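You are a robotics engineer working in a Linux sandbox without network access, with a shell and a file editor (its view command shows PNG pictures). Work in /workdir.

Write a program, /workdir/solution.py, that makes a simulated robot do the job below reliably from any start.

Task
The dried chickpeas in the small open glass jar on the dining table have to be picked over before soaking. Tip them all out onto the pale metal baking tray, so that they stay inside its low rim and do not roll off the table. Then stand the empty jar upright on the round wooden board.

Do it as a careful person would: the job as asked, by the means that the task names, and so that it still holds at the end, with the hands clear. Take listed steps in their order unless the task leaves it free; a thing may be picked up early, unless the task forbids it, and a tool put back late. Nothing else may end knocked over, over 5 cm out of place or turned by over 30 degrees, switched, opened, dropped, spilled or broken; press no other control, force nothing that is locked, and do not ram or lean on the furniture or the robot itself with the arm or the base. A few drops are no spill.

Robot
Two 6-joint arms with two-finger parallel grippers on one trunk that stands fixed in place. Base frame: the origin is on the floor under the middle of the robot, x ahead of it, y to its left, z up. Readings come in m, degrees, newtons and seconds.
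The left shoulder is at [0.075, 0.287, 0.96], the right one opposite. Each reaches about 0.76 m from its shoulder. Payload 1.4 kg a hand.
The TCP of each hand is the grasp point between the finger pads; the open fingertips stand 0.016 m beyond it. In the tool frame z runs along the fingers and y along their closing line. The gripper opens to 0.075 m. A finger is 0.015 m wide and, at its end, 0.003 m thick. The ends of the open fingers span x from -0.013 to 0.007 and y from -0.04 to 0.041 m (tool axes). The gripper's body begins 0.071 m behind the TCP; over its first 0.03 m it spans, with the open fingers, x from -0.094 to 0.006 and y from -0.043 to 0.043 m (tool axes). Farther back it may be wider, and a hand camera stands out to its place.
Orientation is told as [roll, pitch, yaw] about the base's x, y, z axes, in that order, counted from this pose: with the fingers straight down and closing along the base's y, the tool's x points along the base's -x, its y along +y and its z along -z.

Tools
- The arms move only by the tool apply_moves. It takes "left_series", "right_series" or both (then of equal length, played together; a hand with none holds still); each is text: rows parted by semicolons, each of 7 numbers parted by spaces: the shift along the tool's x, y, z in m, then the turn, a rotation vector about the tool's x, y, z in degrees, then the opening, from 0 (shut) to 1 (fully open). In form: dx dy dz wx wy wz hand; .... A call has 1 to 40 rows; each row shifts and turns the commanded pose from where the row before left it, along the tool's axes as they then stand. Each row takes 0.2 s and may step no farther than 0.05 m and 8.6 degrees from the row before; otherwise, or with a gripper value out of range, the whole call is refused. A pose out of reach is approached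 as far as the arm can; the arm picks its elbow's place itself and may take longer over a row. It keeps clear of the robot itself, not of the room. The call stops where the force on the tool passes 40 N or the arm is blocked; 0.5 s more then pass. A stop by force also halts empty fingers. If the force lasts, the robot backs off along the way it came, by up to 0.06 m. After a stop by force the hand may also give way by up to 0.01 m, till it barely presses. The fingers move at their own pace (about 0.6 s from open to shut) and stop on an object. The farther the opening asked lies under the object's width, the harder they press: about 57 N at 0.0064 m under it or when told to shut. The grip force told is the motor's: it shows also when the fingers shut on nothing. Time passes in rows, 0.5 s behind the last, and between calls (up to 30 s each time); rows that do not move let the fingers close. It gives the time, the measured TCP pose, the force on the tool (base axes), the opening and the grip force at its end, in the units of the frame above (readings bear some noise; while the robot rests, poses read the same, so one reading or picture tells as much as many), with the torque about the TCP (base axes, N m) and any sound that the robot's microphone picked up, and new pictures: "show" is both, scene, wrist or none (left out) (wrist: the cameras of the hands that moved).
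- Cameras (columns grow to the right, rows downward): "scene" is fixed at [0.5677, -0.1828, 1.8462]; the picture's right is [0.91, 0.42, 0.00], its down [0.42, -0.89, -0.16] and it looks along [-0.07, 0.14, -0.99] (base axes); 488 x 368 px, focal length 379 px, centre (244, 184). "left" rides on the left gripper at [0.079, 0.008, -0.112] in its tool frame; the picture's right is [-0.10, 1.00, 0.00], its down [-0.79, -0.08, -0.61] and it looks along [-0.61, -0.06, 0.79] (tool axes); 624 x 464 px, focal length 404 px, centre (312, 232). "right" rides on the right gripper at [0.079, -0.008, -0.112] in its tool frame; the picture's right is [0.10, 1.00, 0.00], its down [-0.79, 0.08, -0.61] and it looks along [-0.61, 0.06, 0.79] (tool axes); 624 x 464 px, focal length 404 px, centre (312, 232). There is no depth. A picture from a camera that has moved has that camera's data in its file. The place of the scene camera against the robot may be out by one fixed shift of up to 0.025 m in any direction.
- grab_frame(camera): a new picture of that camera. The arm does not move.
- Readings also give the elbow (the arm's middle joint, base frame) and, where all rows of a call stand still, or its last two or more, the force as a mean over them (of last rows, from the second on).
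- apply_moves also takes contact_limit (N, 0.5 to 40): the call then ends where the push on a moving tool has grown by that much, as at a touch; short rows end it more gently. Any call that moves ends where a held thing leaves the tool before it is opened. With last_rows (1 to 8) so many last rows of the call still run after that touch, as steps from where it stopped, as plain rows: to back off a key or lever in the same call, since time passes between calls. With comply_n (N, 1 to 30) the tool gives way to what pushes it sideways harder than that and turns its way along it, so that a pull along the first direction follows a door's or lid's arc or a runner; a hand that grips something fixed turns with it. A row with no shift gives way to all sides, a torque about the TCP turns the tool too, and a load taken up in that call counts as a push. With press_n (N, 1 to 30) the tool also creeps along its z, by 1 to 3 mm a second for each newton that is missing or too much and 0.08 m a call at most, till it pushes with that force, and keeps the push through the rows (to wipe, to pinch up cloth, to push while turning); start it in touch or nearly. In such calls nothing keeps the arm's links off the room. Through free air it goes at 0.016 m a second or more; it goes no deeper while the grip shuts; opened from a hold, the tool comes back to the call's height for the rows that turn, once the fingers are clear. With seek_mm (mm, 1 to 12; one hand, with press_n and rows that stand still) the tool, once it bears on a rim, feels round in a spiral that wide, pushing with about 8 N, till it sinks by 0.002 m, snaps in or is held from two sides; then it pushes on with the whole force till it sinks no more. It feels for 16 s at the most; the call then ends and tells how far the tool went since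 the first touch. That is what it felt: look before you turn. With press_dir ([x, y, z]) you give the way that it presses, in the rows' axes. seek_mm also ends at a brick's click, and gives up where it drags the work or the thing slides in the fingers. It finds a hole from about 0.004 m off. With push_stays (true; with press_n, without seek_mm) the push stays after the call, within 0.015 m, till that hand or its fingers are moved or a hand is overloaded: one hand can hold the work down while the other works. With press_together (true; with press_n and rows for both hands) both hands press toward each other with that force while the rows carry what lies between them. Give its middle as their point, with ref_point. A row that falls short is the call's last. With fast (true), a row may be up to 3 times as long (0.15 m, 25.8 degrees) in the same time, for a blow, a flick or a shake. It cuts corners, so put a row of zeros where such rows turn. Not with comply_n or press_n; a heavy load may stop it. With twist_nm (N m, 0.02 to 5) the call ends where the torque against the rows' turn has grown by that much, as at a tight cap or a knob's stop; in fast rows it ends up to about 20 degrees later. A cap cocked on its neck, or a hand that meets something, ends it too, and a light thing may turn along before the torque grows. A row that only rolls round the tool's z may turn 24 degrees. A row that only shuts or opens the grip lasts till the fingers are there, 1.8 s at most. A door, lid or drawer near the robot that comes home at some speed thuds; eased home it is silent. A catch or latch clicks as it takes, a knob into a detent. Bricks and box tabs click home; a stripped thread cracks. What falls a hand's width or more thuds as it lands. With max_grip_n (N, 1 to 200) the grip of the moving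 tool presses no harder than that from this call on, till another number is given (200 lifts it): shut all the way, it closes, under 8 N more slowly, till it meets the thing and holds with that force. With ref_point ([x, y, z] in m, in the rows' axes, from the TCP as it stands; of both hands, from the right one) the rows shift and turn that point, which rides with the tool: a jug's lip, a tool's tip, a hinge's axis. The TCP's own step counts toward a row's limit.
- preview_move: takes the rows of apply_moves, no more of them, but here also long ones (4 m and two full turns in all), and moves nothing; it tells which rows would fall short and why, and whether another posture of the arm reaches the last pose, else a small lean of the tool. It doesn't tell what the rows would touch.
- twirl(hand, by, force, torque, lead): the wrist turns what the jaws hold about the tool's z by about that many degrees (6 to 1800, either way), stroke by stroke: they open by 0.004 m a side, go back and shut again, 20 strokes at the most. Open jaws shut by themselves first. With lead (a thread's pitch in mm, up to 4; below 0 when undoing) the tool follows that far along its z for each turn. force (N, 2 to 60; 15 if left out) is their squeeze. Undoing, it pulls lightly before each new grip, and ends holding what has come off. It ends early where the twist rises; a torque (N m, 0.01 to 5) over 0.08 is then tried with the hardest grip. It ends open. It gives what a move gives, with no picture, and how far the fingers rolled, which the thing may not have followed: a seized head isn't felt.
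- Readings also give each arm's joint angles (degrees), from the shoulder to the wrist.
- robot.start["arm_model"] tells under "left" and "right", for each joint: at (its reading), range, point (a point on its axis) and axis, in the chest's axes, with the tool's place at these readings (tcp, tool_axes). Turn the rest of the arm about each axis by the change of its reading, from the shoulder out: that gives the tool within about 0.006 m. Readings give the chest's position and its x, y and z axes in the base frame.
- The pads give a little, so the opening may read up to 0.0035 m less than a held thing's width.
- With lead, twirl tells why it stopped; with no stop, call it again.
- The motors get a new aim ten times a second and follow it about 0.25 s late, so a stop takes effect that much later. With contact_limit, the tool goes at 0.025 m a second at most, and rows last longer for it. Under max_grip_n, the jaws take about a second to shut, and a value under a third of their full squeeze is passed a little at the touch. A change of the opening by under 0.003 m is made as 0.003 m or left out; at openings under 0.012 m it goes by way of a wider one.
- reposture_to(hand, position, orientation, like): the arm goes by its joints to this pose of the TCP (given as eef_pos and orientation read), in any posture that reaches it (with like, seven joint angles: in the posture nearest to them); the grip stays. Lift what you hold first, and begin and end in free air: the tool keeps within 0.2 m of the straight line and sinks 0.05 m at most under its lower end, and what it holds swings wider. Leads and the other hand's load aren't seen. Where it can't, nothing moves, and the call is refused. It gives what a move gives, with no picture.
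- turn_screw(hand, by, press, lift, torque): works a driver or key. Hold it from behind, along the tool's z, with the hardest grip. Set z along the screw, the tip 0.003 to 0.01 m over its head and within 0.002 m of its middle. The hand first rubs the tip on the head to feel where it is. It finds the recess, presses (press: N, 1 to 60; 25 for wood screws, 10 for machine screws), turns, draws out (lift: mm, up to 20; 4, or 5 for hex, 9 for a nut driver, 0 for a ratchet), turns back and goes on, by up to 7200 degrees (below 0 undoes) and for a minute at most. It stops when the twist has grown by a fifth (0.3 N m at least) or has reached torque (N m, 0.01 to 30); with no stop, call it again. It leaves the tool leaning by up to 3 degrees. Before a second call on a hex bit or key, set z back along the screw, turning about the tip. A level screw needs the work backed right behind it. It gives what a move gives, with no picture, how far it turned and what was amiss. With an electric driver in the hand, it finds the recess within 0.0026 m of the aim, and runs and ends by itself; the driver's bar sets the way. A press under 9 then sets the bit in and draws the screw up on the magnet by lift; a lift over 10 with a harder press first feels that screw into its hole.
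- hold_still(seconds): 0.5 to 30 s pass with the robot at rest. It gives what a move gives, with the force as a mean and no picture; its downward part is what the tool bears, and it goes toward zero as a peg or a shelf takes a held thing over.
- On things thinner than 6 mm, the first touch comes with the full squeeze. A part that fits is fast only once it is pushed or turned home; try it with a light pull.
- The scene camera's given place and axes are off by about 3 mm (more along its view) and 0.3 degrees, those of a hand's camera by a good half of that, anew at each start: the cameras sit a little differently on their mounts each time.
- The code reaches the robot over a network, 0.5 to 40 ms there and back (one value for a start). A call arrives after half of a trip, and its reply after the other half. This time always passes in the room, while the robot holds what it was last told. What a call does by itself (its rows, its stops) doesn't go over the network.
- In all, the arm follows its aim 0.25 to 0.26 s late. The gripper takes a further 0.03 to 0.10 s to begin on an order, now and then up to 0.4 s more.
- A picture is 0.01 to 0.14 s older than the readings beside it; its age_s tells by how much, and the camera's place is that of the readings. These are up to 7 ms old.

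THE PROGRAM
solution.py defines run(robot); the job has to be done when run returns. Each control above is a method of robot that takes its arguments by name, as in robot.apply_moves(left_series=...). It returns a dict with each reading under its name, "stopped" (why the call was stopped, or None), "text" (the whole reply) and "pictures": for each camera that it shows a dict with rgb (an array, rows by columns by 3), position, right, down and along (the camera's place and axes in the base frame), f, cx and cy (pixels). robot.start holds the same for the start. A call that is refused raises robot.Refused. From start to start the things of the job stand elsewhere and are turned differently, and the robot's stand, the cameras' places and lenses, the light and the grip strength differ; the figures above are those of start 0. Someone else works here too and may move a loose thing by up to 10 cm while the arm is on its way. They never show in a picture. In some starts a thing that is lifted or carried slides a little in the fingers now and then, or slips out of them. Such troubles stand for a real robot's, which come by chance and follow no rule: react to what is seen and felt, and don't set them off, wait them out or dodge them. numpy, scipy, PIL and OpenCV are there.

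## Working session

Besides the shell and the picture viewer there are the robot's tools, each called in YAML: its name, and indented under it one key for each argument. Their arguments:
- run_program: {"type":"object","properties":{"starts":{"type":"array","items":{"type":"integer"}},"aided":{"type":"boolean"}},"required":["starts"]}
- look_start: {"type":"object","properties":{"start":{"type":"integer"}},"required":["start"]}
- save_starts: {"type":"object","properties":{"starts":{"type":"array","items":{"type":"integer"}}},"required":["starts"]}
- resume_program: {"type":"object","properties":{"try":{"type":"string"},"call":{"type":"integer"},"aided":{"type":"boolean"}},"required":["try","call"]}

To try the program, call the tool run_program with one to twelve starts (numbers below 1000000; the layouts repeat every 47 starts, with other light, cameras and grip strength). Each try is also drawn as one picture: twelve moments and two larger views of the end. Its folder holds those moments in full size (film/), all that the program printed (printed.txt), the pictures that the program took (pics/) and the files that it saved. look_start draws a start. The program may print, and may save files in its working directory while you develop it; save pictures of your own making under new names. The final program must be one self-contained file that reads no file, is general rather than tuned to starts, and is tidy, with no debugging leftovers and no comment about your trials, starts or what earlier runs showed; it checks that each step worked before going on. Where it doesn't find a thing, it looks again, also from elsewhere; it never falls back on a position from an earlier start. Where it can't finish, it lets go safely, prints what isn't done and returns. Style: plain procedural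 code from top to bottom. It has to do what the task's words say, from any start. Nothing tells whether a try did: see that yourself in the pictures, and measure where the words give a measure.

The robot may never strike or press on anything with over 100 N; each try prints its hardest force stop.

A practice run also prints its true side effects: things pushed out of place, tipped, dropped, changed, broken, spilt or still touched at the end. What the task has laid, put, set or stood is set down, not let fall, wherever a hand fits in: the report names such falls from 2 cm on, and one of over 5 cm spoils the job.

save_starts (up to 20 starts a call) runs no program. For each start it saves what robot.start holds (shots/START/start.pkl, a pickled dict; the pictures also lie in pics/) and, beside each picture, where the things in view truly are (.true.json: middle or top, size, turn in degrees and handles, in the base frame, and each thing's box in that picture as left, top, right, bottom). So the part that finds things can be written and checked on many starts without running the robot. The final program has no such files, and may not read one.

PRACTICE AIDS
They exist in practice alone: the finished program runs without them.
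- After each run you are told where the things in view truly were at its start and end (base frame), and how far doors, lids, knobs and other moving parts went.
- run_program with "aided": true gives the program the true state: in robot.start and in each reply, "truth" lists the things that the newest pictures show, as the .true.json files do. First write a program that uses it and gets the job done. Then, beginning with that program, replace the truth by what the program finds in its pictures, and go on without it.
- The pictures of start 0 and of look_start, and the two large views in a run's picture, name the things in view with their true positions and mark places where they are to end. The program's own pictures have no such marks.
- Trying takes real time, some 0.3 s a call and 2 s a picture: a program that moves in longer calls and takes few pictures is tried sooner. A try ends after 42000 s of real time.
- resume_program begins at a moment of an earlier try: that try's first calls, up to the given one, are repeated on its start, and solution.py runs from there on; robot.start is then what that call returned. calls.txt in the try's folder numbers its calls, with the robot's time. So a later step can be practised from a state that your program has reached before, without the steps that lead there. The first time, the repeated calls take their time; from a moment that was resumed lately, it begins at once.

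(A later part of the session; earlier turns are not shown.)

View /tmp/m0.png

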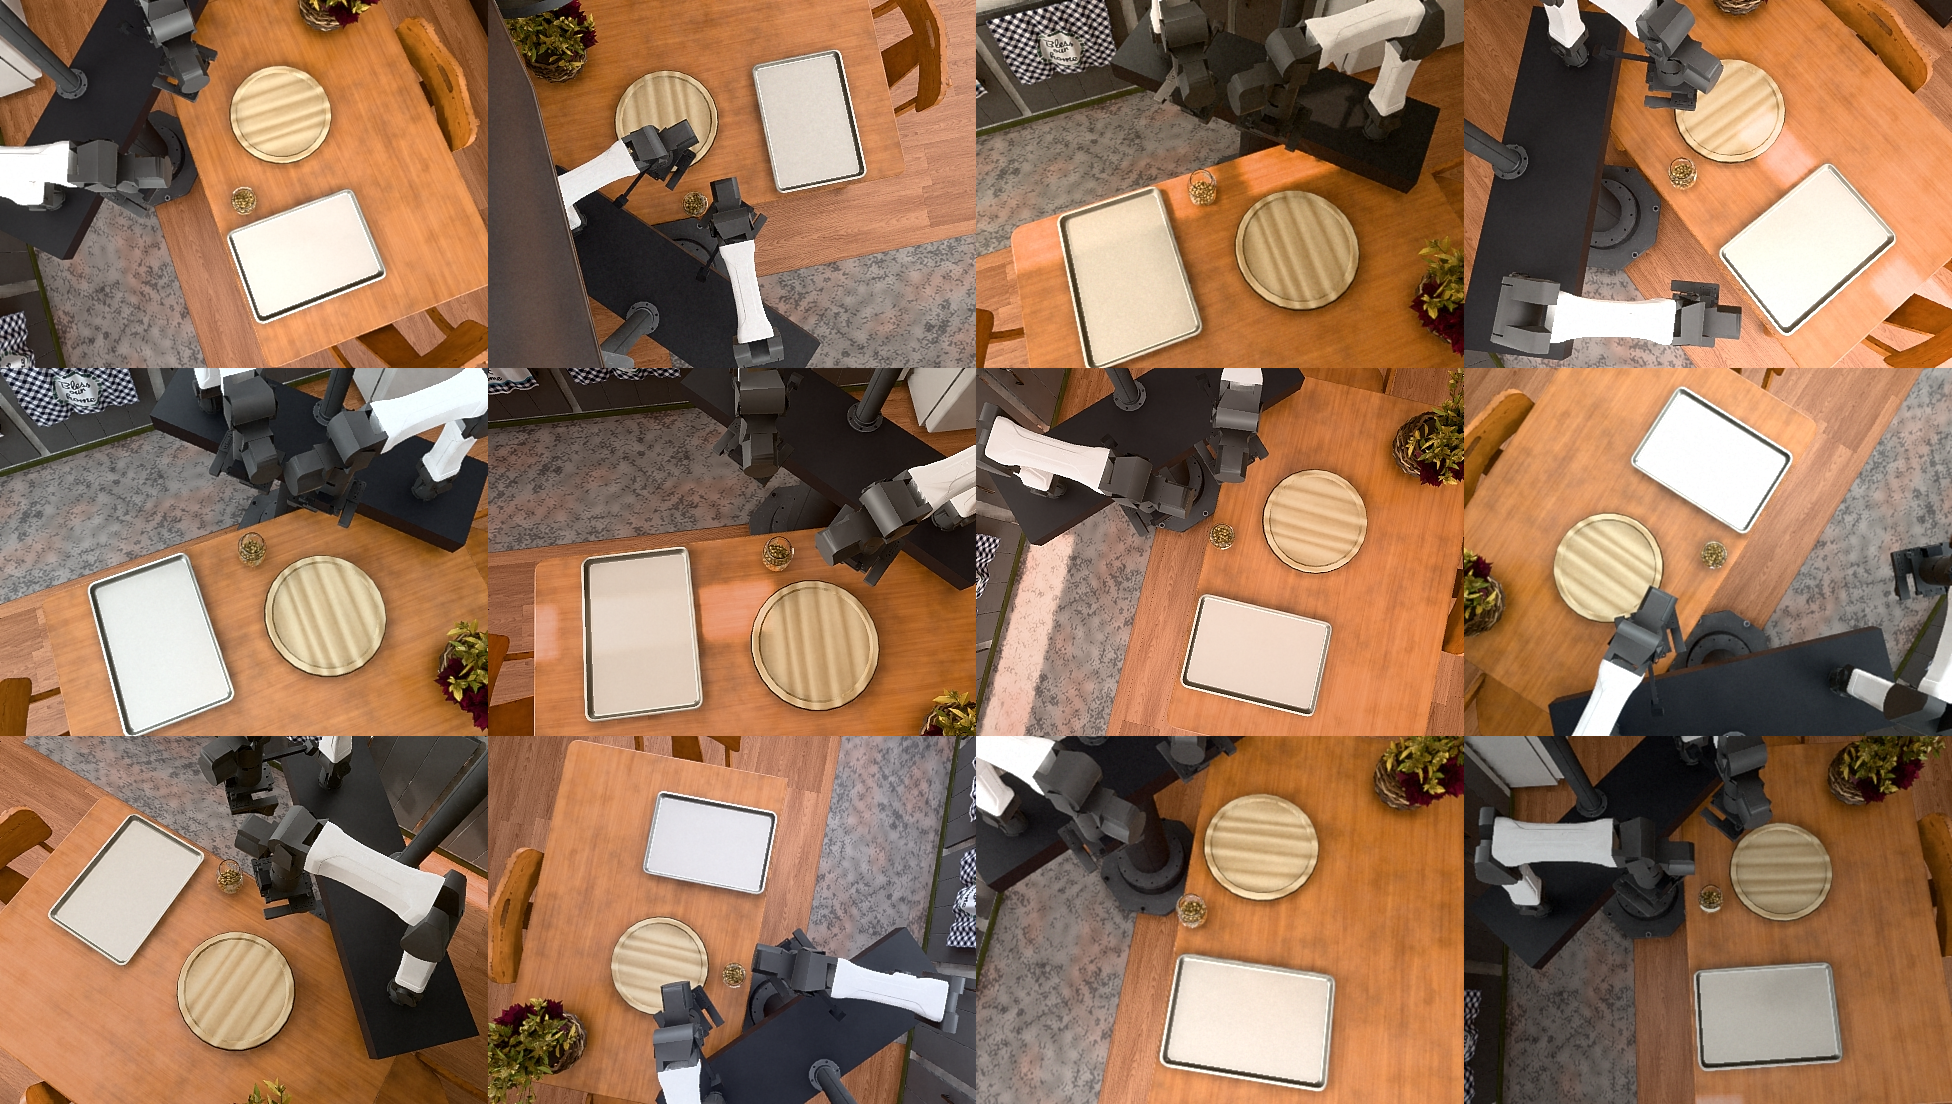

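View /tmp/m12.png

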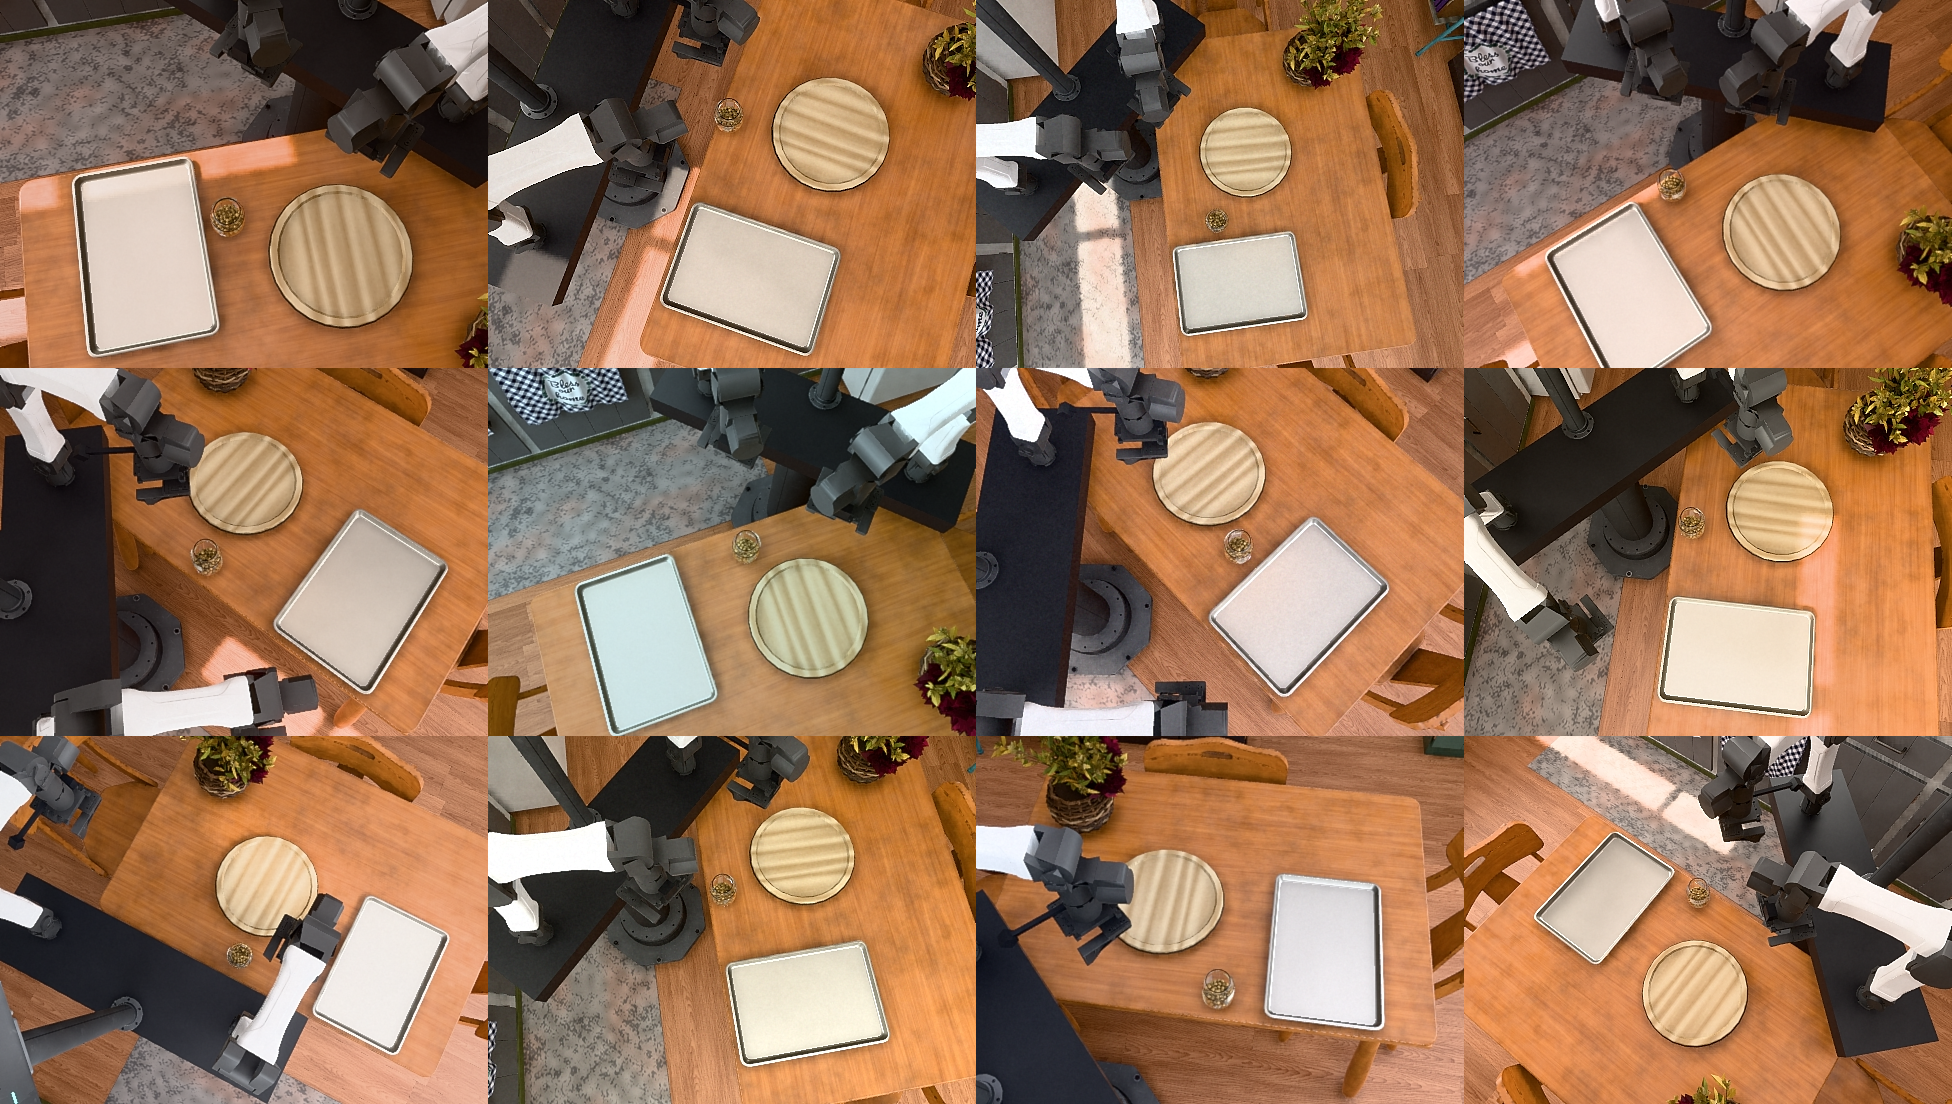

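```bash
cd /workdir; mkdir -p dev; cat > dev/common.py <<'E'
import pickle,json,glob,os,numpy as np
from PIL import Image
def starts(): return sorted(int(x) for x in os.listdir('/workdir/shots'))
def load(s):
    d=pickle.load(open(f'/workdir/shots/{s}/start.pkl','rb'))
    T={}
    for c in ['scene','left','right']:
        for t in json.load(open(f'/workdir/shots/{s}/pics/000_{c}.true.json'))['things']: T[t['name']]=t
    return d,T
def proj(p,X):
    X=np.asarray(X,float)-p['position']
    z=X@p['along']
    return np.stack([p['cx']+p['f']*(X@p['right'])/z,p['cy']+p['f']*(X@p['down'])/z],-1)
E
cat > /tmp/a.py <<'E'
import sys; sys.path.insert(0,'/workdir/dev')
from common import *
for s in starts():
    d,T=load(s)
    if s>=40: print(s,' | '.join(f"{n[:5]} {t['centre']} {t.get('yaw')}" for n,t in T.items()), np.round(d['pictures']['scene']['position'],2), d['left_eef_pos'],d['right_eef_pos'])
tiles=[]
for s in starts():
    d,T=load(s)
    for c in ['left','right']:
        p=d['pictures'][c]
        u,v=proj(p,T['jelly jar']['centre'])
        if 70<u<554 and 70<v<300:
            tiles.append(Image.fromarray(p['rgb']).crop((int(u-80),int(v-80),int(u+80),int(v+80))).resize((320,320),Image.LANCZOS))
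print(len(tiles))
W=Image.new('RGB',(6*320,4*320))
for i,t in enumerate(tiles[:24]): W.paste(t,(i%6*320,i//6*320))
W.save('/tmp/j.png')
E
python3 /tmp/a.py
```

```text
40 jelly [0.337, -0.009, 0.8] 102.0 | bakin [0.672, -0.149, 0.764] 45.0 | round [0.438, 0.198, 0.763] 45.0 [0.62 0.02 1.85] [0.2489, 0.1144, 1.0238] [0.2591, -0.0883, 1.0243]
41 jelly [0.404, 0.154, 0.8] 33.0 | bakin [0.57, -0.23, 0.764] 0.0 | round [0.65, 0.18, 0.763] 0.0 [ 0.58 -0.11  1.89] [0.2991, 0.1531, 1.0247] [0.2577, -0.0889, 1.0239]
42 jelly [0.449, -0.097, 0.8] 115.0 | bakin [0.707, -0.113, 0.764] 45.0 | round [0.474, 0.233, 0.763] 45.0 [0.82 0.08 1.8 ] [0.2552, 0.1001, 1.0241] [0.2944, -0.1584, 1.0243]
43 jelly [0.358, 0.064, 0.8] 40.0 | bakin [0.742, -0.078, 0.764] 45.0 | round [0.509, 0.269, 0.763] 45.0 [ 0.21 -0.12  1.82] [0.3193, 0.232, 1.0246] [0.3977, -0.2976, 0.8843]
44 jelly [0.213, -0.229, 0.8] 20.0 | bakin [0.37, -0.53, 0.764] 0.0 | round [0.45, -0.12, 0.763] 0.0 | wicke [0.72, 0.154, 0.919] 0.0 [ 0.37 -0.4   1.9 ] [0.3052, 0.3005, 1.0222] [0.2542, -0.3954, 1.0234]
45 jelly [0.392, 0.033, 0.8] -129.0 | bakin [0.742, -0.078, 0.764] 45.0 | round [0.509, 0.269, 0.763] 45.0 | far t [0.414, 0.47, 0.72] None [0.74 0.46 2.13] [0.276, 0.1853, 1.0243] [0.2567, -0.0961, 1.0245]
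46 jelly [0.52, -0.068, 0.8] 48.0 | bakin [0.742, -0.149, 0.764] 45.0 | round [0.509, 0.198, 0.763] 45.0 [0.35 0.11 1.83] [0.2619, 0.0732, 1.025] [0.2957, -0.1606, 1.0224]
47 jelly [0.523, -0.089, 0.8] -144.0 | bakin [0.742, -0.149, 0.764] 45.0 | round [0.509, 0.198, 0.763] 45.0 [ 0.74 -0.16  1.82] [0.2589, 0.0895, 1.0242] [0.2467, -0.1169, 1.0233]
48 jelly [0.283, 0.061, 0.8] 63.0 | bakin [0.672, -0.078, 0.764] 45.0 | round [0.438, 0.269, 0.763] 45.0 [ 0.37 -0.05  2.23] [0.2825, 0.1771, 1.0237] [0.3955, -0.3003, 0.8848]
49 jelly [0.372, -0.043, 0.8] -115.0 | bakin [0.636, -0.113, 0.764] 45.0 | round [0.403, 0.233, 0.763] 45.0 [ 0.54 -0.24  1.82] [0.2917, 0.1611, 1.0242] [0.2996, -0.1475, 1.0244]
50 jelly [0.368, 0.033, 0.8] 111.0 | bakin [0.707, -0.113, 0.764] 45.0 | round [0.474, 0.233, 0.763] 45.0 [ 0.77 -0.1   1.82] [0.2487, 0.1113, 1.0247] [0.2559, -0.0966, 1.0242]
57 jelly [0.484, -0.07, 0.8] -56.0 | bakin [0.778, -0.113, 0.764] 45.0 | round [0.441, 0.183, 0.763] -131.0 [ 0.66 -0.33  1.77] [0.2566, 0.0904, 1.0246] [0.2484, -0.1113, 1.0247]
60 jelly [0.389, 0.133, 0.8] -86.0 | bakin [0.57, -0.23, 0.764] 0.0 | round [0.65, 0.18, 0.763] 0.0 [ 0.75 -0.27  1.82] [0.2964, 0.1547, 1.0248] [0.2595, -0.0809, 1.0239]
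67 jelly [0.229, -0.196, 0.8] -144.0 | bakin [0.37, -0.58, 0.764] 0.0 | round [0.45, -0.17, 0.763] 0.0 [ 0.29 -0.04  1.94] [0.3054, 0.3021, 1.0238] [0.2553, -0.3021, 1.024]
107 jelly [0.389, 0.133, 0.8] -86.0 | bakin [0.57, -0.23, 0.764] 0.0 | round [0.65, 0.18, 0.763] 0.0 | near  [0.725, -0.27, 0.72] None [ 0.45 -0.35  1.84] [0.2985, 0.1514, 1.0247] [0.3938, -0.3001, 0.8842]
114 jelly [0.229, -0.196, 0.8] -144.0 | bakin [0.37, -0.58, 0.764] 0.0 | round [0.45, -0.17, 0.763] 0.0 [ 0.67 -0.19  1.88] [0.3056, 0.2983, 1.024] [0.2563, -0.3012, 1.024]
154 jelly [0.389, 0.133, 0.8] -86.0 | bakin [0.57, -0.23, 0.764] 0.0 | round [0.65, 0.18, 0.763] 0.0 [0.48 0.05 1.9 ] [0.2766, 0.188, 1.0241] [0.265, -0.0647, 1.0225]
161 jelly [0.229, -0.196, 0.8] -144.0 | bakin [0.37, -0.58, 0.764] 0.0 | round [0.45, -0.17, 0.763] 0.0 [ 0.15 -0.06  1.92] [0.3054, 0.2984, 1.0243] [0.2908, -0.3265, 1.0242]
201 jelly [0.389, 0.133, 0.8] -86.0 | bakin [0.57, -0.23, 0.764] 0.0 | round [0.65, 0.18, 0.763] 0.0 [ 0.75 -0.24  1.83] [0.2984, 0.1507, 1.025] [0.2532, -0.1041, 1.0235]
208 jelly [0.229, -0.196, 0.8] -144.0 | bakin [0.37, -0.58, 0.764] 0.0 | round [0.45, -0.17, 0.763] 0.0 [ 0.01 -0.13  1.9 ] [0.3057, 0.3022, 1.0242] [0.2657, -0.293, 1.0239]
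90
```

View /tmp/j.png

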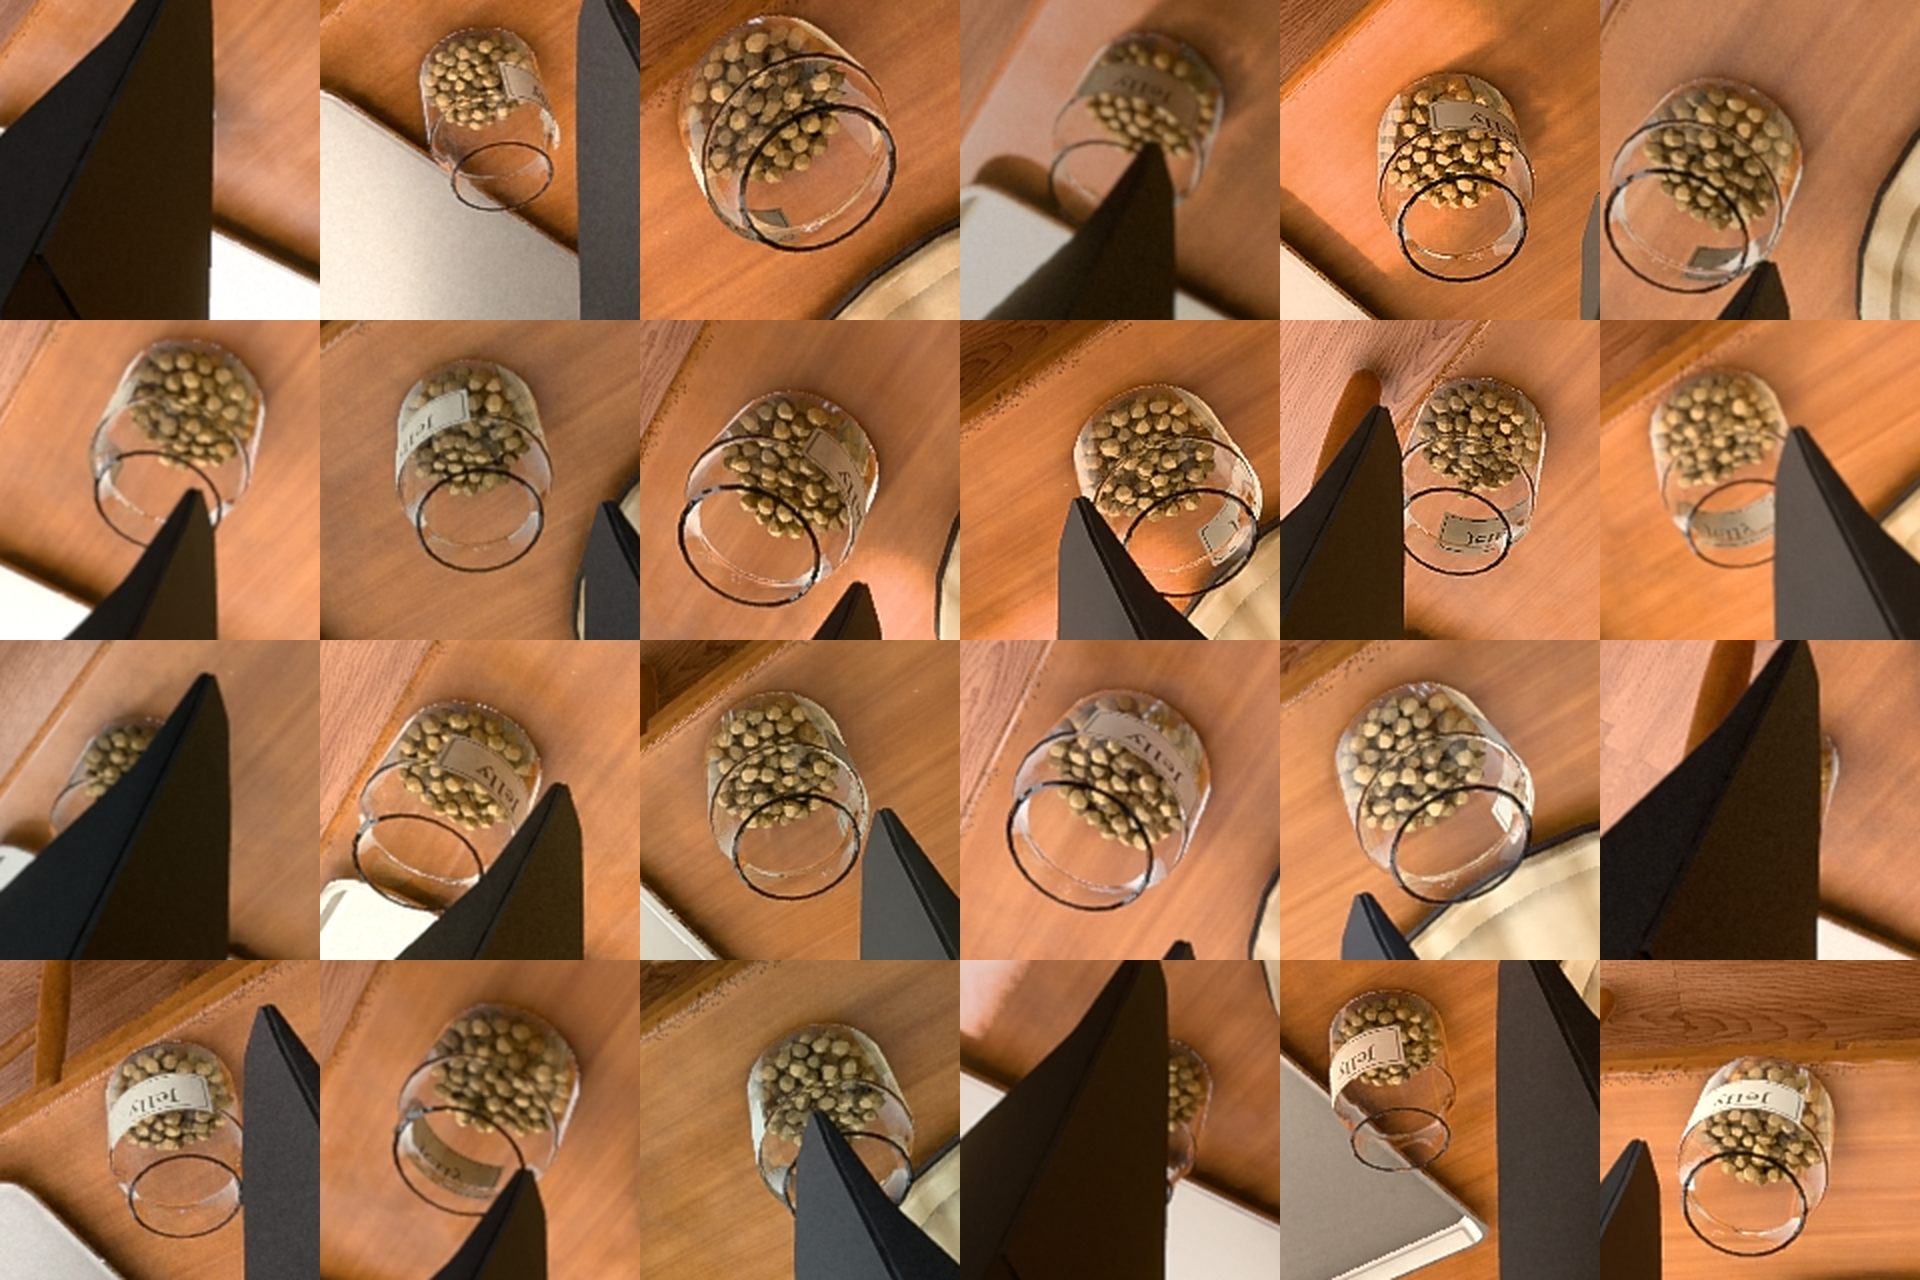

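```bash
cd /workdir; cat > dev/kin.py <<'E'
import numpy as np
from scipy.spatial.transform import Rotation as Rot
IDX=[0,1,3,4,5,6]
def rot(axis,a):
    k=np.asarray(axis,float); K=np.array([[0,-k[2],k[1]],[k[2],0,-k[0]],[-k[1],k[0],0]])
    return np.eye(3)+np.sin(a)*K+(1-np.cos(a))*K@K
def model(start,hand):
    m=start['arm_model'][hand]
    C=np.array(start['chest axes'],float).T; c=np.array(start['chest position'])
    ax=np.array(m['axis'])[IDX]@C.T; ax/=np.linalg.norm(ax,axis=1)[:,None]
    U,_,V=np.linalg.svd(C@np.array(m['tool_axes']).T)
    return dict(at=np.radians(np.array(m['at'])[IDX]),lim=np.radians(np.array(m['range'])[IDX]),pt=np.array(m['point'])[IDX]@C.T+c,ax=ax,p=C@m['tcp']+c,R=U@V)
def fk(M,q,full=False):
    R=np.eye(3);t=np.zeros(3);P=[];A=[]
    for i in range(6):
        P.append(R@M['pt'][i]+t);A.append(R@M['ax'][i])
        r=rot(M['ax'][i],q[i]-M['at'][i])
        t=t+R@(M['pt'][i]-r@M['pt'][i]);R=R@r
    if full: return R@M['p']+t,R@M['R'],np.array(P),np.array(A)
    return R@M['p']+t,R@M['R']
E
cat > /tmp/a.py <<'E'
import sys; sys.path.insert(0,'/workdir/dev')
from common import *; from kin import *
np.set_printoptions(precision=4,suppress=True,linewidth=150)
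d,T=load(0)
for h in ['left','right']:
    M=model(d,h)
    p,R,P,A=fk(M,np.radians([0,0,90,0,90,0]),True)
    print(h,p,'\n',R,'\n',P,'\n',A)
# picture of the hands
tiles=[]
for s in [1,3,16,18,20,22,13,14,8,9,5,43]:
    d,T=load(s);p=d['pictures']['scene']
    best=None
    for h in ['left','right']:
        u,v=proj(p,np.array(d[h+'_eef_pos'])+[0,0,.1])
        sc=min(u,488-u,v,368-v)
        if best is None or sc>best[0]: best=(sc,u,v)
    _,u,v=best
    im=Image.fromarray((255*(p['rgb']/255.)**0.55).astype('uint8'))
    tiles.append(im.crop((int(u-80),int(v-80),int(u+80),int(v+80))).resize((400,400),Image.LANCZOS))
W=Image.new('RGB',(4*400,3*400))
for i,t in enumerate(tiles): W.paste(t,(i%4*400,i//4*400))
W.save('/tmp/j.png')
E
python3 /tmp/a.py; python3 -c "
import importlib
for m in ['matplotlib','numba','torch','sklearn','skimage','mujoco','cv2','scipy','numpy']:
    try: print(m,importlib.import_module(m).__version__)
    except Exception as e: print(m,'no')
"; free -g
```

```text
left [0.5653 0.3    1.2401] 
 [[-0.      0.0002  1.    ]
 [ 0.0001  1.     -0.0002]
 [-1.      0.0001 -0.    ]] 
 [[0.0601 0.3001 0.9192]
 [0.0801 0.3001 0.9601]
 [0.0801 0.3001 1.2241]
 [0.3251 0.3    1.2841]
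 [0.3991 0.3    1.3236]
 [0.4344 0.3    1.2841]] 
 [[ 0.      0.     -1.    ]
 [ 0.0002  1.      0.    ]
 [ 0.0002  1.      0.    ]
 [ 0.0002  1.      0.    ]
 [-0.      0.      1.    ]
 [-1.      0.0002 -0.    ]]
right [ 0.5653 -0.3     1.2401] 
 [[-0.      0.0002  1.    ]
 [-0.      1.     -0.0002]
 [-1.     -0.     -0.    ]] 
 [[ 0.0599 -0.2999  0.9192]
 [ 0.08   -0.2999  0.9601]
 [ 0.08   -0.2999  1.2241]
 [ 0.325  -0.2999  1.2841]
 [ 0.399  -0.2999  1.3235]
 [ 0.4343 -0.3     1.2841]] 
 [[ 0.      0.      1.    ]
 [ 0.0002  1.      0.    ]
 [ 0.0002  1.     -0.    ]
 [ 0.0002  1.      0.    ]
 [-0.      0.     -1.    ]
 [ 1.     -0.0002 -0.    ]]
matplotlib no
numba no
torch no
sklearn no
skimage no
mujoco 3.10.0
cv2 4.12.0
scipy 1.16.1
numpy 2.3.5
               total        used        free      shared  buff/cache   available
Mem:               3           0           3           0           0           3
Swap:              0           0           0
```

View /tmp/j.png

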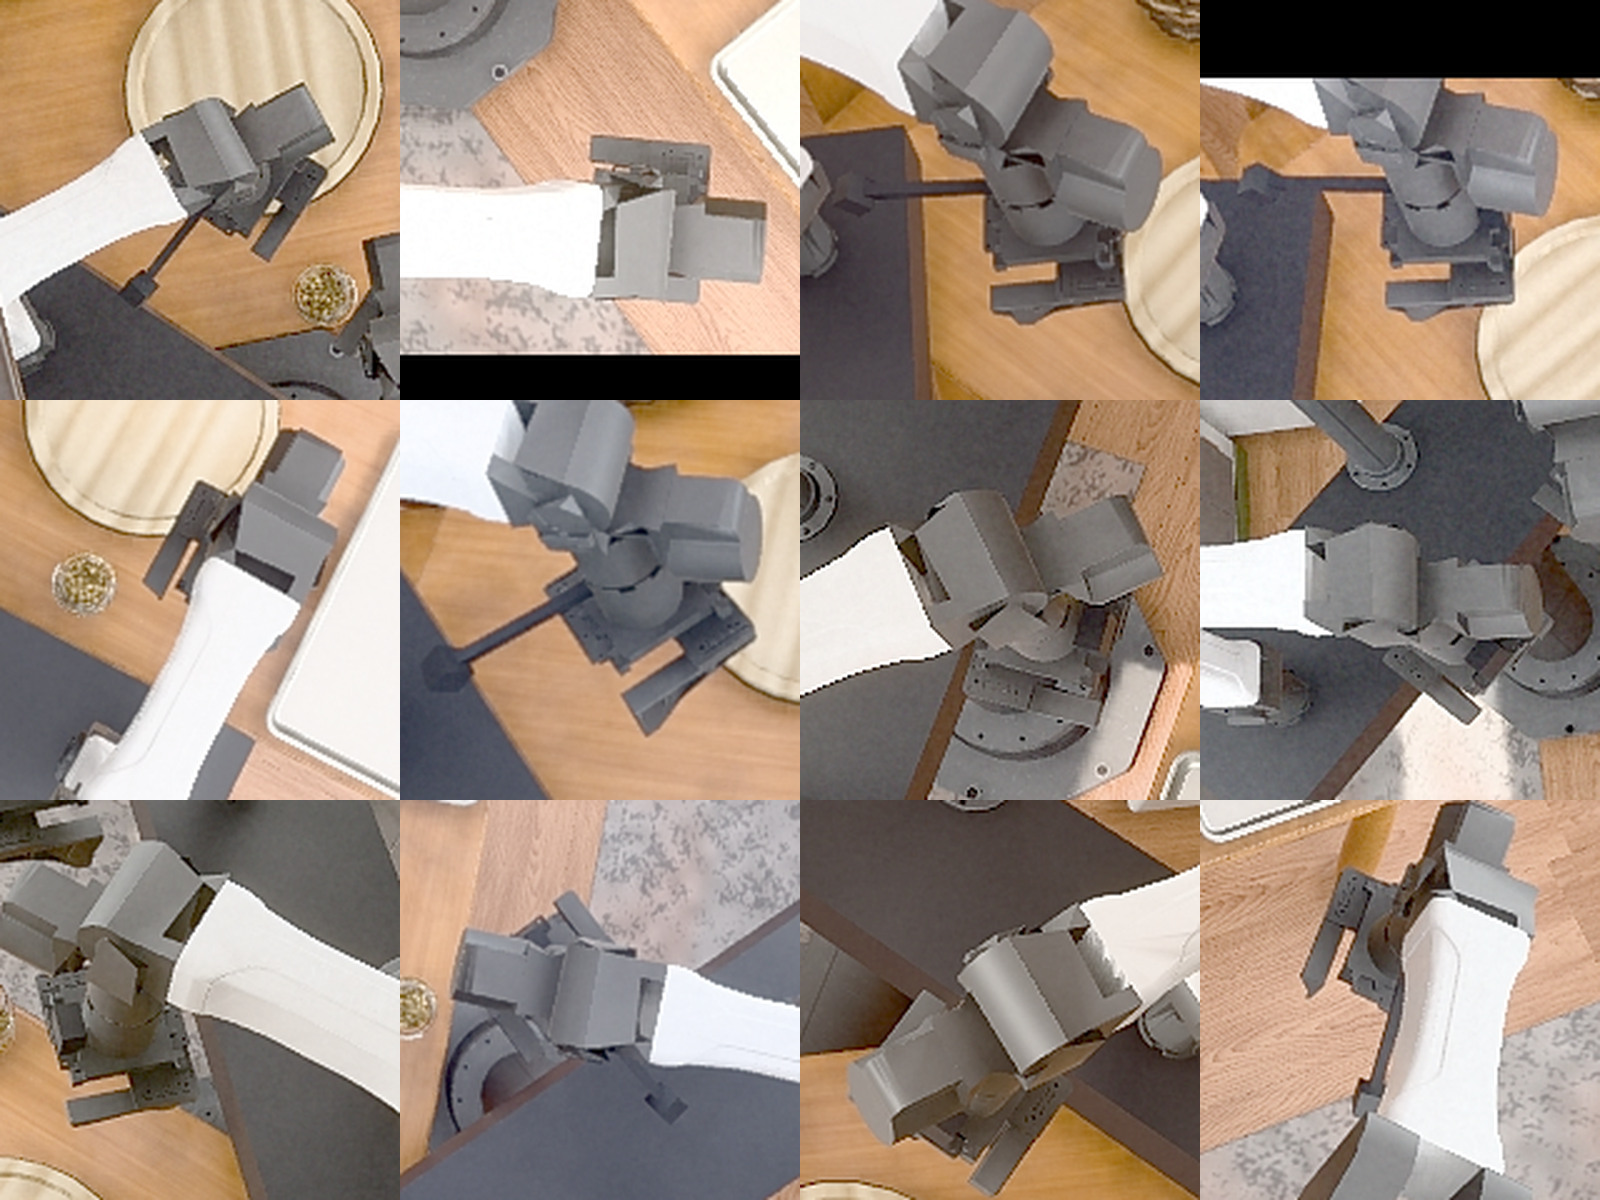

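```bash
cd /workdir; cat > dev/kin.py <<'E'
import numpy as np
from scipy.spatial.transform import Rotation as Rot
IDX=[0,1,3,4,5,6]
DOWN=np.diag([-1.,1,-1])
def turn(v): return Rot.from_rotvec(v).as_matrix()
def arm_geometry(start,hand):
    m=start['arm_model'][hand]
    pts=np.array(m['point'])[IDX]+start['chest position']; ax=np.array(m['axis'])[IDX]
    tcp=np.array(m['tcp'])+start['chest position']; R=np.array(m['tool_axes']).T
    d=np.radians(np.array([0,0,90,0,90,0])-np.array(m['at'])[IDX])
    for i in range(6):
        r=turn(ax[i]/np.linalg.norm(ax[i])*d[i])
        pts[i+1:]=(pts[i+1:]-pts[i])@r.T+pts[i]; ax[i+1:]=ax[i+1:]@r.T
        tcp=r@(tcp-pts[i])+pts[i]; R=r@R
    wrist=np.array([pts[4,0],pts[5,1],pts[5,2]])
    fore=pts[3]-pts[2]
    return dict(base=pts[0,:2],sh=(pts[1,0]-pts[0,0],pts[1,2]),upper=pts[2,2]-pts[1,2],fore=np.hypot(fore[0],fore[2]),bend=np.arctan2(fore[2],fore[0]),
        link=wrist[0]-pts[3,0],wrist=R.T@(wrist-tcp),sign=np.sign([ax[0,2],ax[4,2],ax[5,0]]),lim=np.array(m['range'])[IDX])
def ik(A,p,R):
    """p (...,3), R (...,3,3) -> joints deg (...,6), slack deg, elbow, wrist-pitch point"""
    w=p+R@A['wrist']
    d=w[...,:2]-A['base']; yaw=np.arctan2(d[...,1],d[...,0]); r=np.hypot(d[...,0],d[...,1])
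    o=np.zeros_like(yaw)
    out=np.stack([np.cos(yaw),np.sin(yaw),o],-1); side=np.stack([-np.sin(yaw),np.cos(yaw),o],-1)
    z=R[...,2]
    swing=np.arcsin(np.clip((z*side).sum(-1),-1,1)); pitch=np.arctan2(-z[...,2],(z*out).sum(-1))
    top=np.cross(out*np.cos(pitch)[...,None]-np.array([0,0,1.])*np.sin(pitch)[...,None],side)
    roll=np.arctan2((R[...,1]*top).sum(-1),-(R[...,0]*top).sum(-1))
    a=r-A['link']*np.cos(pitch)-A['sh'][0]; b=w[...,2]+A['link']*np.sin(pitch)-A['sh'][1]
    c=(a*a+b*b-A['upper']**2-A['fore']**2)/(2*A['upper']*A['fore'])
    e=np.arccos(np.clip(c,-1,1))
    q2=np.arctan2(a,b)-np.arctan2(A['fore']*np.sin(e),A['upper']+A['fore']*np.cos(e))
    q3=e+A['bend']; q4=pitch-q2-q3+np.pi/2
    s=A['sign']
    q=np.degrees(np.stack([s[0]*yaw,q2,q3,q4,np.pi/2+s[1]*swing,s[2]*roll],-1))
    slack=np.minimum(q-A['lim'][:,0],A['lim'][:,1]-q).min(-1)
    slack=np.minimum(slack,np.where(c<1,np.degrees(e)-15,-15-100*(c-1)))
    return q,slack
def pose_of(r,h):
    return np.array(r[h+'_eef_pos']),Rot.from_euler('xyz',r[h+'_orientation'],degrees=True).as_matrix()@DOWN
def aim(yaw,pitch,roll=0.):
    """tool pointing along yaw, pitch deg below the horizon; camera below"""
    yaw,pitch,roll=np.broadcast_arrays(yaw,pitch,roll)
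    e=np.stack([yaw,pitch,roll],-1)
    return Rot.from_euler('ZYX',e.reshape(-1,3),degrees=True).as_matrix().reshape(e.shape[:-1]+(3,3))@np.array([[0,0,1.],[0,1,0],[-1,0,0]])
E
cat > /tmp/a.py <<'E'
import sys; sys.path.insert(0,'/workdir/dev')
from common import *; from kin import *
np.set_printoptions(precision=3,suppress=True,linewidth=170)
d,T=load(0)
for h in ['left','right']:
    A=arm_geometry(d,h); print(A)
    print(ik(A,*pose_of(d,h)),d[h+'_joint angles'])
# camera pose errors at start: true box vs projected
from scipy.optimize import least_squares
def box(p,t):
    c=np.array(t['centre']);s=np.array(t['size'])/2
    a=np.linspace(0,2*np.pi,64)
    P=np.concatenate([np.stack([c[0]+s[0]*np.cos(a),c[1]+s[0]*np.sin(a),c[2]+z+0*a],1) for z in (-s[2],s[2])])
    u=proj(p,P);return np.r_[u.min(0),u.max(0)]
for s in range(12):
    d,T=load(s)
    for c in ['scene','left','right']:
        for t in json.load(open(f'shots/{s}/pics/000_{c}.true.json'))['things']:
            if t['name'].startswith('round') and 'box' in t: print(s,c,np.round(np.array(t['box'])-box(d['pictures'][c],t)),end=' ; ')
    print()
E
python3 /tmp/a.py
```

```text
{'base': array([0.06, 0.3 ]), 'sh': (np.float64(0.019990495565962135), np.float64(0.9601)), 'upper': np.float64(0.26403411200270566), 'fore': np.float64(0.25216940539259847), 'bend': np.float64(0.23993861698720428), 'link': np.float64(0.07401057167551872), 'wrist': array([-0.044, -0.   , -0.166]), 'sign': array([-1.,  1., -1.]), 'lim': array([[-148.,  173.],
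       [ -88.,  118.],
       [   2.,  175.],
       [ -88.,   88.],
       [   2.,  178.],
       [-118.,  118.]])}
(array([40.956, 11.298, 82.011, 86.516, 89.491, 40.758]), np.float64(1.4839821821825296)) [41.0, 11.3, 0.0, 82.0, 86.6, 89.5, 40.7]
{'base': array([ 0.06, -0.3 ]), 'sh': (np.float64(0.020039139012353963), np.float64(0.9601)), 'upper': np.float64(0.26395168100522115), 'fore': np.float64(0.25224295777515127), 'bend': np.float64(0.24039912828407653), 'link': np.float64(0.07402649338096284), 'wrist': array([-0.044, -0.   , -0.166]), 'sign': array([ 1., -1.,  1.]), 'lim': array([[-148.,  173.],
       [ -88.,  118.],
       [   2.,  175.],
       [ -88.,   88.],
       [   2.,  178.],
       [-118.,  118.]])}
(array([25.229,  6.019, 88.107, 86.294, 89.477, 24.628]), np.float64(1.705879436879215)) [25.3, 6.0, 0.0, 88.1, 86.3, 89.5, 24.7]
0 scene [-2. -6.  2. -3.] ; 0 left [-14.   1.  -2.   7.] ; 0 right [   0.  -54. -100.  -39.] ; 
1 scene [0. 1. 5. 5.] ; 1 left [ -5. -16.  15.   0.] ; 1 right [ -11.  -14. -113.  -10.] ; 
2 scene [-7. -3. -2. -0.] ; 2 left [ -2. -17.   7.  -5.] ; 2 right [   5.   -9. -122.    5.] ; 
3 scene [-7.  2. -1.  7.] ; 3 left [-33.   8. -26.  20.] ; 
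4 scene [-3. -4.  2.  0.] ; 4 left [  1. -24.  18. -13.] ; 4 right [-13.  -0. -67.  -3.] ; 
5 scene [-1.  2.  6.  9.] ; 5 left [-17.   5.  -6.  15.] ; 5 right [ 28.   8. -76.  18.] ; 
6 scene [-0. -5.  4. -1.] ; 6 left [ 5. -1. 26.  5.] ; 6 right [  4. -12. -83. -17.] ; 
7 scene [-8. -2. -2.  3.] ; 7 left [-21.   8. -11.  17.] ; 
8 scene [-8. -1. -3.  4.] ; 8 left [-21. -12.  -9.   2.] ; 8 right [ -16.    6. -159.    2.] ; 
9 scene [-3.  0.  0.  5.] ; 9 left [ -9. -10.   2.  -0.] ; 9 right [ 11.  -1. -72.  -9.] ; 
10 scene [-1. -4.  4. -1.] ; 10 left [-7. -9.  9.  4.] ; 10 right [   7.   20. -129.   24.] ; 
11 scene [-0.  2.  5.  6.] ; 11 left [ -6. -14.  10.  -2.] ; 11 right [ 30.  11. -70.  12.] ; 
```

```bash
cd /workdir; cat > /tmp/a.py <<'E'
import sys; sys.path.insert(0,'/workdir/dev')
from common import *; from kin import *
np.set_printoptions(precision=3,suppress=True,linewidth=170)
d,T=load(0); A=arm_geometry(d,'right')
import itertools
HP=[(x,y,.016) for x in(-.013,.007) for y in(-.041,.041)]+[(x,y,-.058) for x in(-.02,.006) for y in(-.07,.07)]+[(-.094,y,z) for y in(-.06,.06) for z in(-.055,-.075)]+[(x,y,-.1) for x in(-.094,.006) for y in(-.043,.043)]
HP+=[(.079+a,-.008+b,-.112+c) for a in(-.015,.015) for b in(-.012,.012) for c in(-.015,.015)]
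HP+=[(-.044+.035*np.cos(a),.035*np.sin(a),z) for a in np.arange(8)*np.pi/4 for z in(-.12,-.2)]
HP=np.array(HP)
for flip in (0,180):
 for th in (25,35,45):
  h=0.04
  Rg=aim(0,th,flip)   # tool in the jar frame
  pg=np.array([0,0,h])
  clear=(HP@Rg.T+pg)[:,2].min()
  print('flip',flip,'theta',th,'grasp clearance %.3f'%clear)
  for Tt in (110,120,135,150):
    out=[]
    for reach in (0.45,0.55,0.62,0.68):
        az,ga=np.meshgrid(np.arange(-180,180,4.),np.arange(-180,180,4.));az=az.ravel();ga=ga.ravel()
        Rj=Rot.from_euler('ZYZ',np.stack([az,0*az+Tt,-ga],1),degrees=True).as_matrix()
        lipj=np.stack([.028*np.cos(np.radians(ga)),.028*np.sin(np.radians(ga)),0*ga+.09],1)
        R=Rj@Rg; p=np.einsum('nij,nj->ni',Rj,pg-lipj)
        low=(np.einsum('nj,kj->nk',R[:,2],HP)+p[:,2:]).min(1)
        drop=np.maximum(-low,0)+.01
        p=p+np.array([.06+reach,-.3,.76]);p[:,2]+=drop
        q,sl=ik(A,p,R)
        c=np.where(sl>4,drop,9);i=c.argmin()
        out.append('%.2f: -'%reach+' '*36 if c[i]>1 else '%.2f: drop %.3f az %4d ga %4d q456 %3d %3d %4d'%(reach,drop[i],az[i],ga[i],*q[i,3:]))
    print('   T',Tt,' | '.join(out))
E
python3 /tmp/a.py
```

```text
flip 0 theta 25 grasp clearance -0.004
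   T 110 0.45: drop 0.010 az -116 ga  -12 q456   0  50  112 | 0.55: drop 0.010 az -112 ga  -12 q456  19  49  110 | 0.62: drop 0.010 az -112 ga  -12 q456  40  50  111 | 0.68: drop 0.033 az -100 ga  -40 q456  14  51  107
   T 120 0.45: drop 0.010 az -116 ga   -4 q456   7  37  109 | 0.55: drop 0.010 az -112 ga   -4 q456  30  36  107 | 0.62: drop 0.021 az -108 ga  -16 q456  27  39  112 | 0.68: drop 0.051 az  -88 ga  -52 q456  -5  38  113
   T 135 0.45: drop 0.024 az -116 ga    0 q456   9  20  106 | 0.55: drop 0.024 az -112 ga    0 q456  33  20  106 | 0.62: drop 0.045 az  -92 ga  -28 q456  18  20  112 | 0.68: drop 0.079 az -152 ga  -88 q456 -67 138  113
   T 150 0.45: drop 0.042 az -108 ga    0 q456  78   6   51 | 0.55: -                                     | 0.62: -                                     | 0.68: -                                    
flip 0 theta 35 grasp clearance 0.019
   T 110 0.45: drop 0.012 az -116 ga    0 q456  14  36  107 | 0.55: drop 0.012 az -116 ga    0 q456  29  37  112 | 0.62: drop 0.024 az -112 ga  -12 q456  32  40  113 | 0.68: drop 0.051 az -100 ga  -48 q456  -4  43  112
   T 120 0.45: drop 0.023 az -108 ga    0 q456  34  25   89 | 0.55: drop 0.023 az -108 ga    0 q456  49  25   97 | 0.62: drop 0.040 az -104 ga  -20 q456  19  28  113 | 0.68: drop 0.070 az -172 ga  -76 q456 -54 143  113
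   T 135 0.45: drop 0.038 az -112 ga    0 q456  16  10   99 | 0.55: drop 0.038 az -108 ga    0 q456  44  10   98 | 0.62: drop 0.074 az  160 ga  -60 q456 -77 167  111 | 0.68: drop 0.084 az -156 ga  -84 q456 -72 129  113
   T 150 0.45: -                                     | 0.55: -                                     | 0.62: -                                     | 0.68: -                                    
flip 0 theta 45 grasp clearance 0.024
   T 110 0.45: drop 0.029 az -116 ga    0 q456   7  26  110 | 0.55: drop 0.029 az -112 ga    0 q456  32  26  108 | 0.62: drop 0.043 az -108 ga  -16 q456  25  29  113 | 0.68: drop 0.063 az -120 ga  -92 q456 -66  73  107
   T 120 0.45: drop 0.037 az -108 ga    0 q456  34  15   88 | 0.55: drop 0.037 az -108 ga    0 q456  42  15  101 | 0.62: drop 0.071 az  148 ga  -60 q456 -64 172  111 | 0.68: drop 0.073 az -152 ga  -84 q456 -71 111  109
   T 135 0.45: -                                     | 0.55: -                                     | 0.62: drop 0.079 az  152 ga  -52 q456 -83 161  109 | 0.68: drop 0.100 az -156 ga  -84 q456 -75 118  112
   T 150 0.45: -                                     | 0.55: -                                     | 0.62: -                                     | 0.68: -                                    
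flip 180 theta 25 grasp clearance -0.022
   T 110 0.45: drop 0.010 az -180 ga  -56 q456 -12 153  -11 | 0.55: drop 0.010 az -180 ga  -56 q456   2 150  -16 | 0.62: drop 0.010 az -168 ga  -56 q456   0 139  -31 | 0.68: drop 0.010 az -148 ga  -56 q456  -6 119  -44
   T 120 0.45: drop 0.010 az -180 ga  -60 q456 -37 159  -19 | 0.55: drop 0.010 az -180 ga  -60 q456 -23 156  -24 | 0.62: drop 0.010 az -176 ga  -60 q456 -11 151  -30 | 0.68: drop 0.010 az -156 ga  -60 q456 -17 129  -40
   T 135 0.45: drop 0.010 az -176 ga    0 q456 -61  84   -1 | 0.55: drop 0.010 az -176 ga    0 q456 -46  85   -1 | 0.62: drop 0.010 az -176 ga    0 q456 -34  85   -1 | 0.68: drop 0.010 az -176 ga    0 q456 -21  85   -1
   T 150 0.45: drop 0.038 az -144 ga    0 q456 -78  37   -6 | 0.55: drop 0.038 az -172 ga    0 q456 -72  78    0 | 0.62: drop 0.038 az -172 ga    0 q456 -60  79    0 | 0.68: drop 0.038 az -172 ga    0 q456 -48  79    0
flip 180 theta 35 grasp clearance -0.005
   T 110 0.45: drop 0.010 az -180 ga  -52 q456 -41 146  -24 | 0.55: drop 0.010 az -180 ga  -52 q456 -25 143  -27 | 0.62: drop 0.010 az -180 ga  -52 q456  -7 141  -28 | 0.68: drop 0.010 az -160 ga  -52 q456 -10 120  -40
   T 120 0.45: drop 0.010 az -180 ga  -28 q456 -52 123  -11 | 0.55: drop 0.010 az -180 ga  -28 q456 -37 121  -12 | 0.62: drop 0.010 az -180 ga  -28 q456 -24 120  -13 | 0.68: drop 0.010 az -180 ga  -28 q456  -5 119  -13
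   T 135 0.45: drop 0.031 az -180 ga    0 q456 -79  89    0 | 0.55: drop 0.031 az -180 ga    0 q456 -62  89    0 | 0.62: drop 0.031 az -180 ga    0 q456 -50  89    0 | 0.68: drop 0.031 az -180 ga    0 q456 -38  89    0
   T 150 0.45: -                                     | 0.55: drop 0.057 az -140 ga    0 q456 -82  35    6 | 0.62: drop 0.057 az -168 ga    0 q456 -74  73    1 | 0.68: drop 0.057 az -168 ga    0 q456 -62  74    1
flip 180 theta 45 grasp clearance 0.012
   T 110 0.45: drop 0.011 az -164 ga    0 q456 -48  71   -8 | 0.55: drop 0.011 az -164 ga    0 q456 -32  72   -8 | 0.62: drop 0.011 az -164 ga    0 q456 -19  72   -8 | 0.68: drop 0.011 az -164 ga    0 q456  -1  73   -8
   T 120 0.45: drop 0.026 az -172 ga    0 q456 -67  79   -2 | 0.55: drop 0.026 az -172 ga    0 q456 -52  80   -2 | 0.62: drop 0.026 az -172 ga    0 q456 -39  80   -2 | 0.68: drop 0.026 az -172 ga    0 q456 -25  80   -2
   T 135 0.45: drop 0.049 az -124 ga    0 q456 -80  15    0 | 0.55: drop 0.049 az -176 ga    0 q456 -78  84    0 | 0.62: drop 0.049 az -176 ga    0 q456 -65  84    0 | 0.68: drop 0.049 az -176 ga    0 q456 -53  84    0
   T 150 0.45: -                                     | 0.55: -                                     | 0.62: -                                     | 0.68: drop 0.076 az -156 ga    0 q456 -73  59    9
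```

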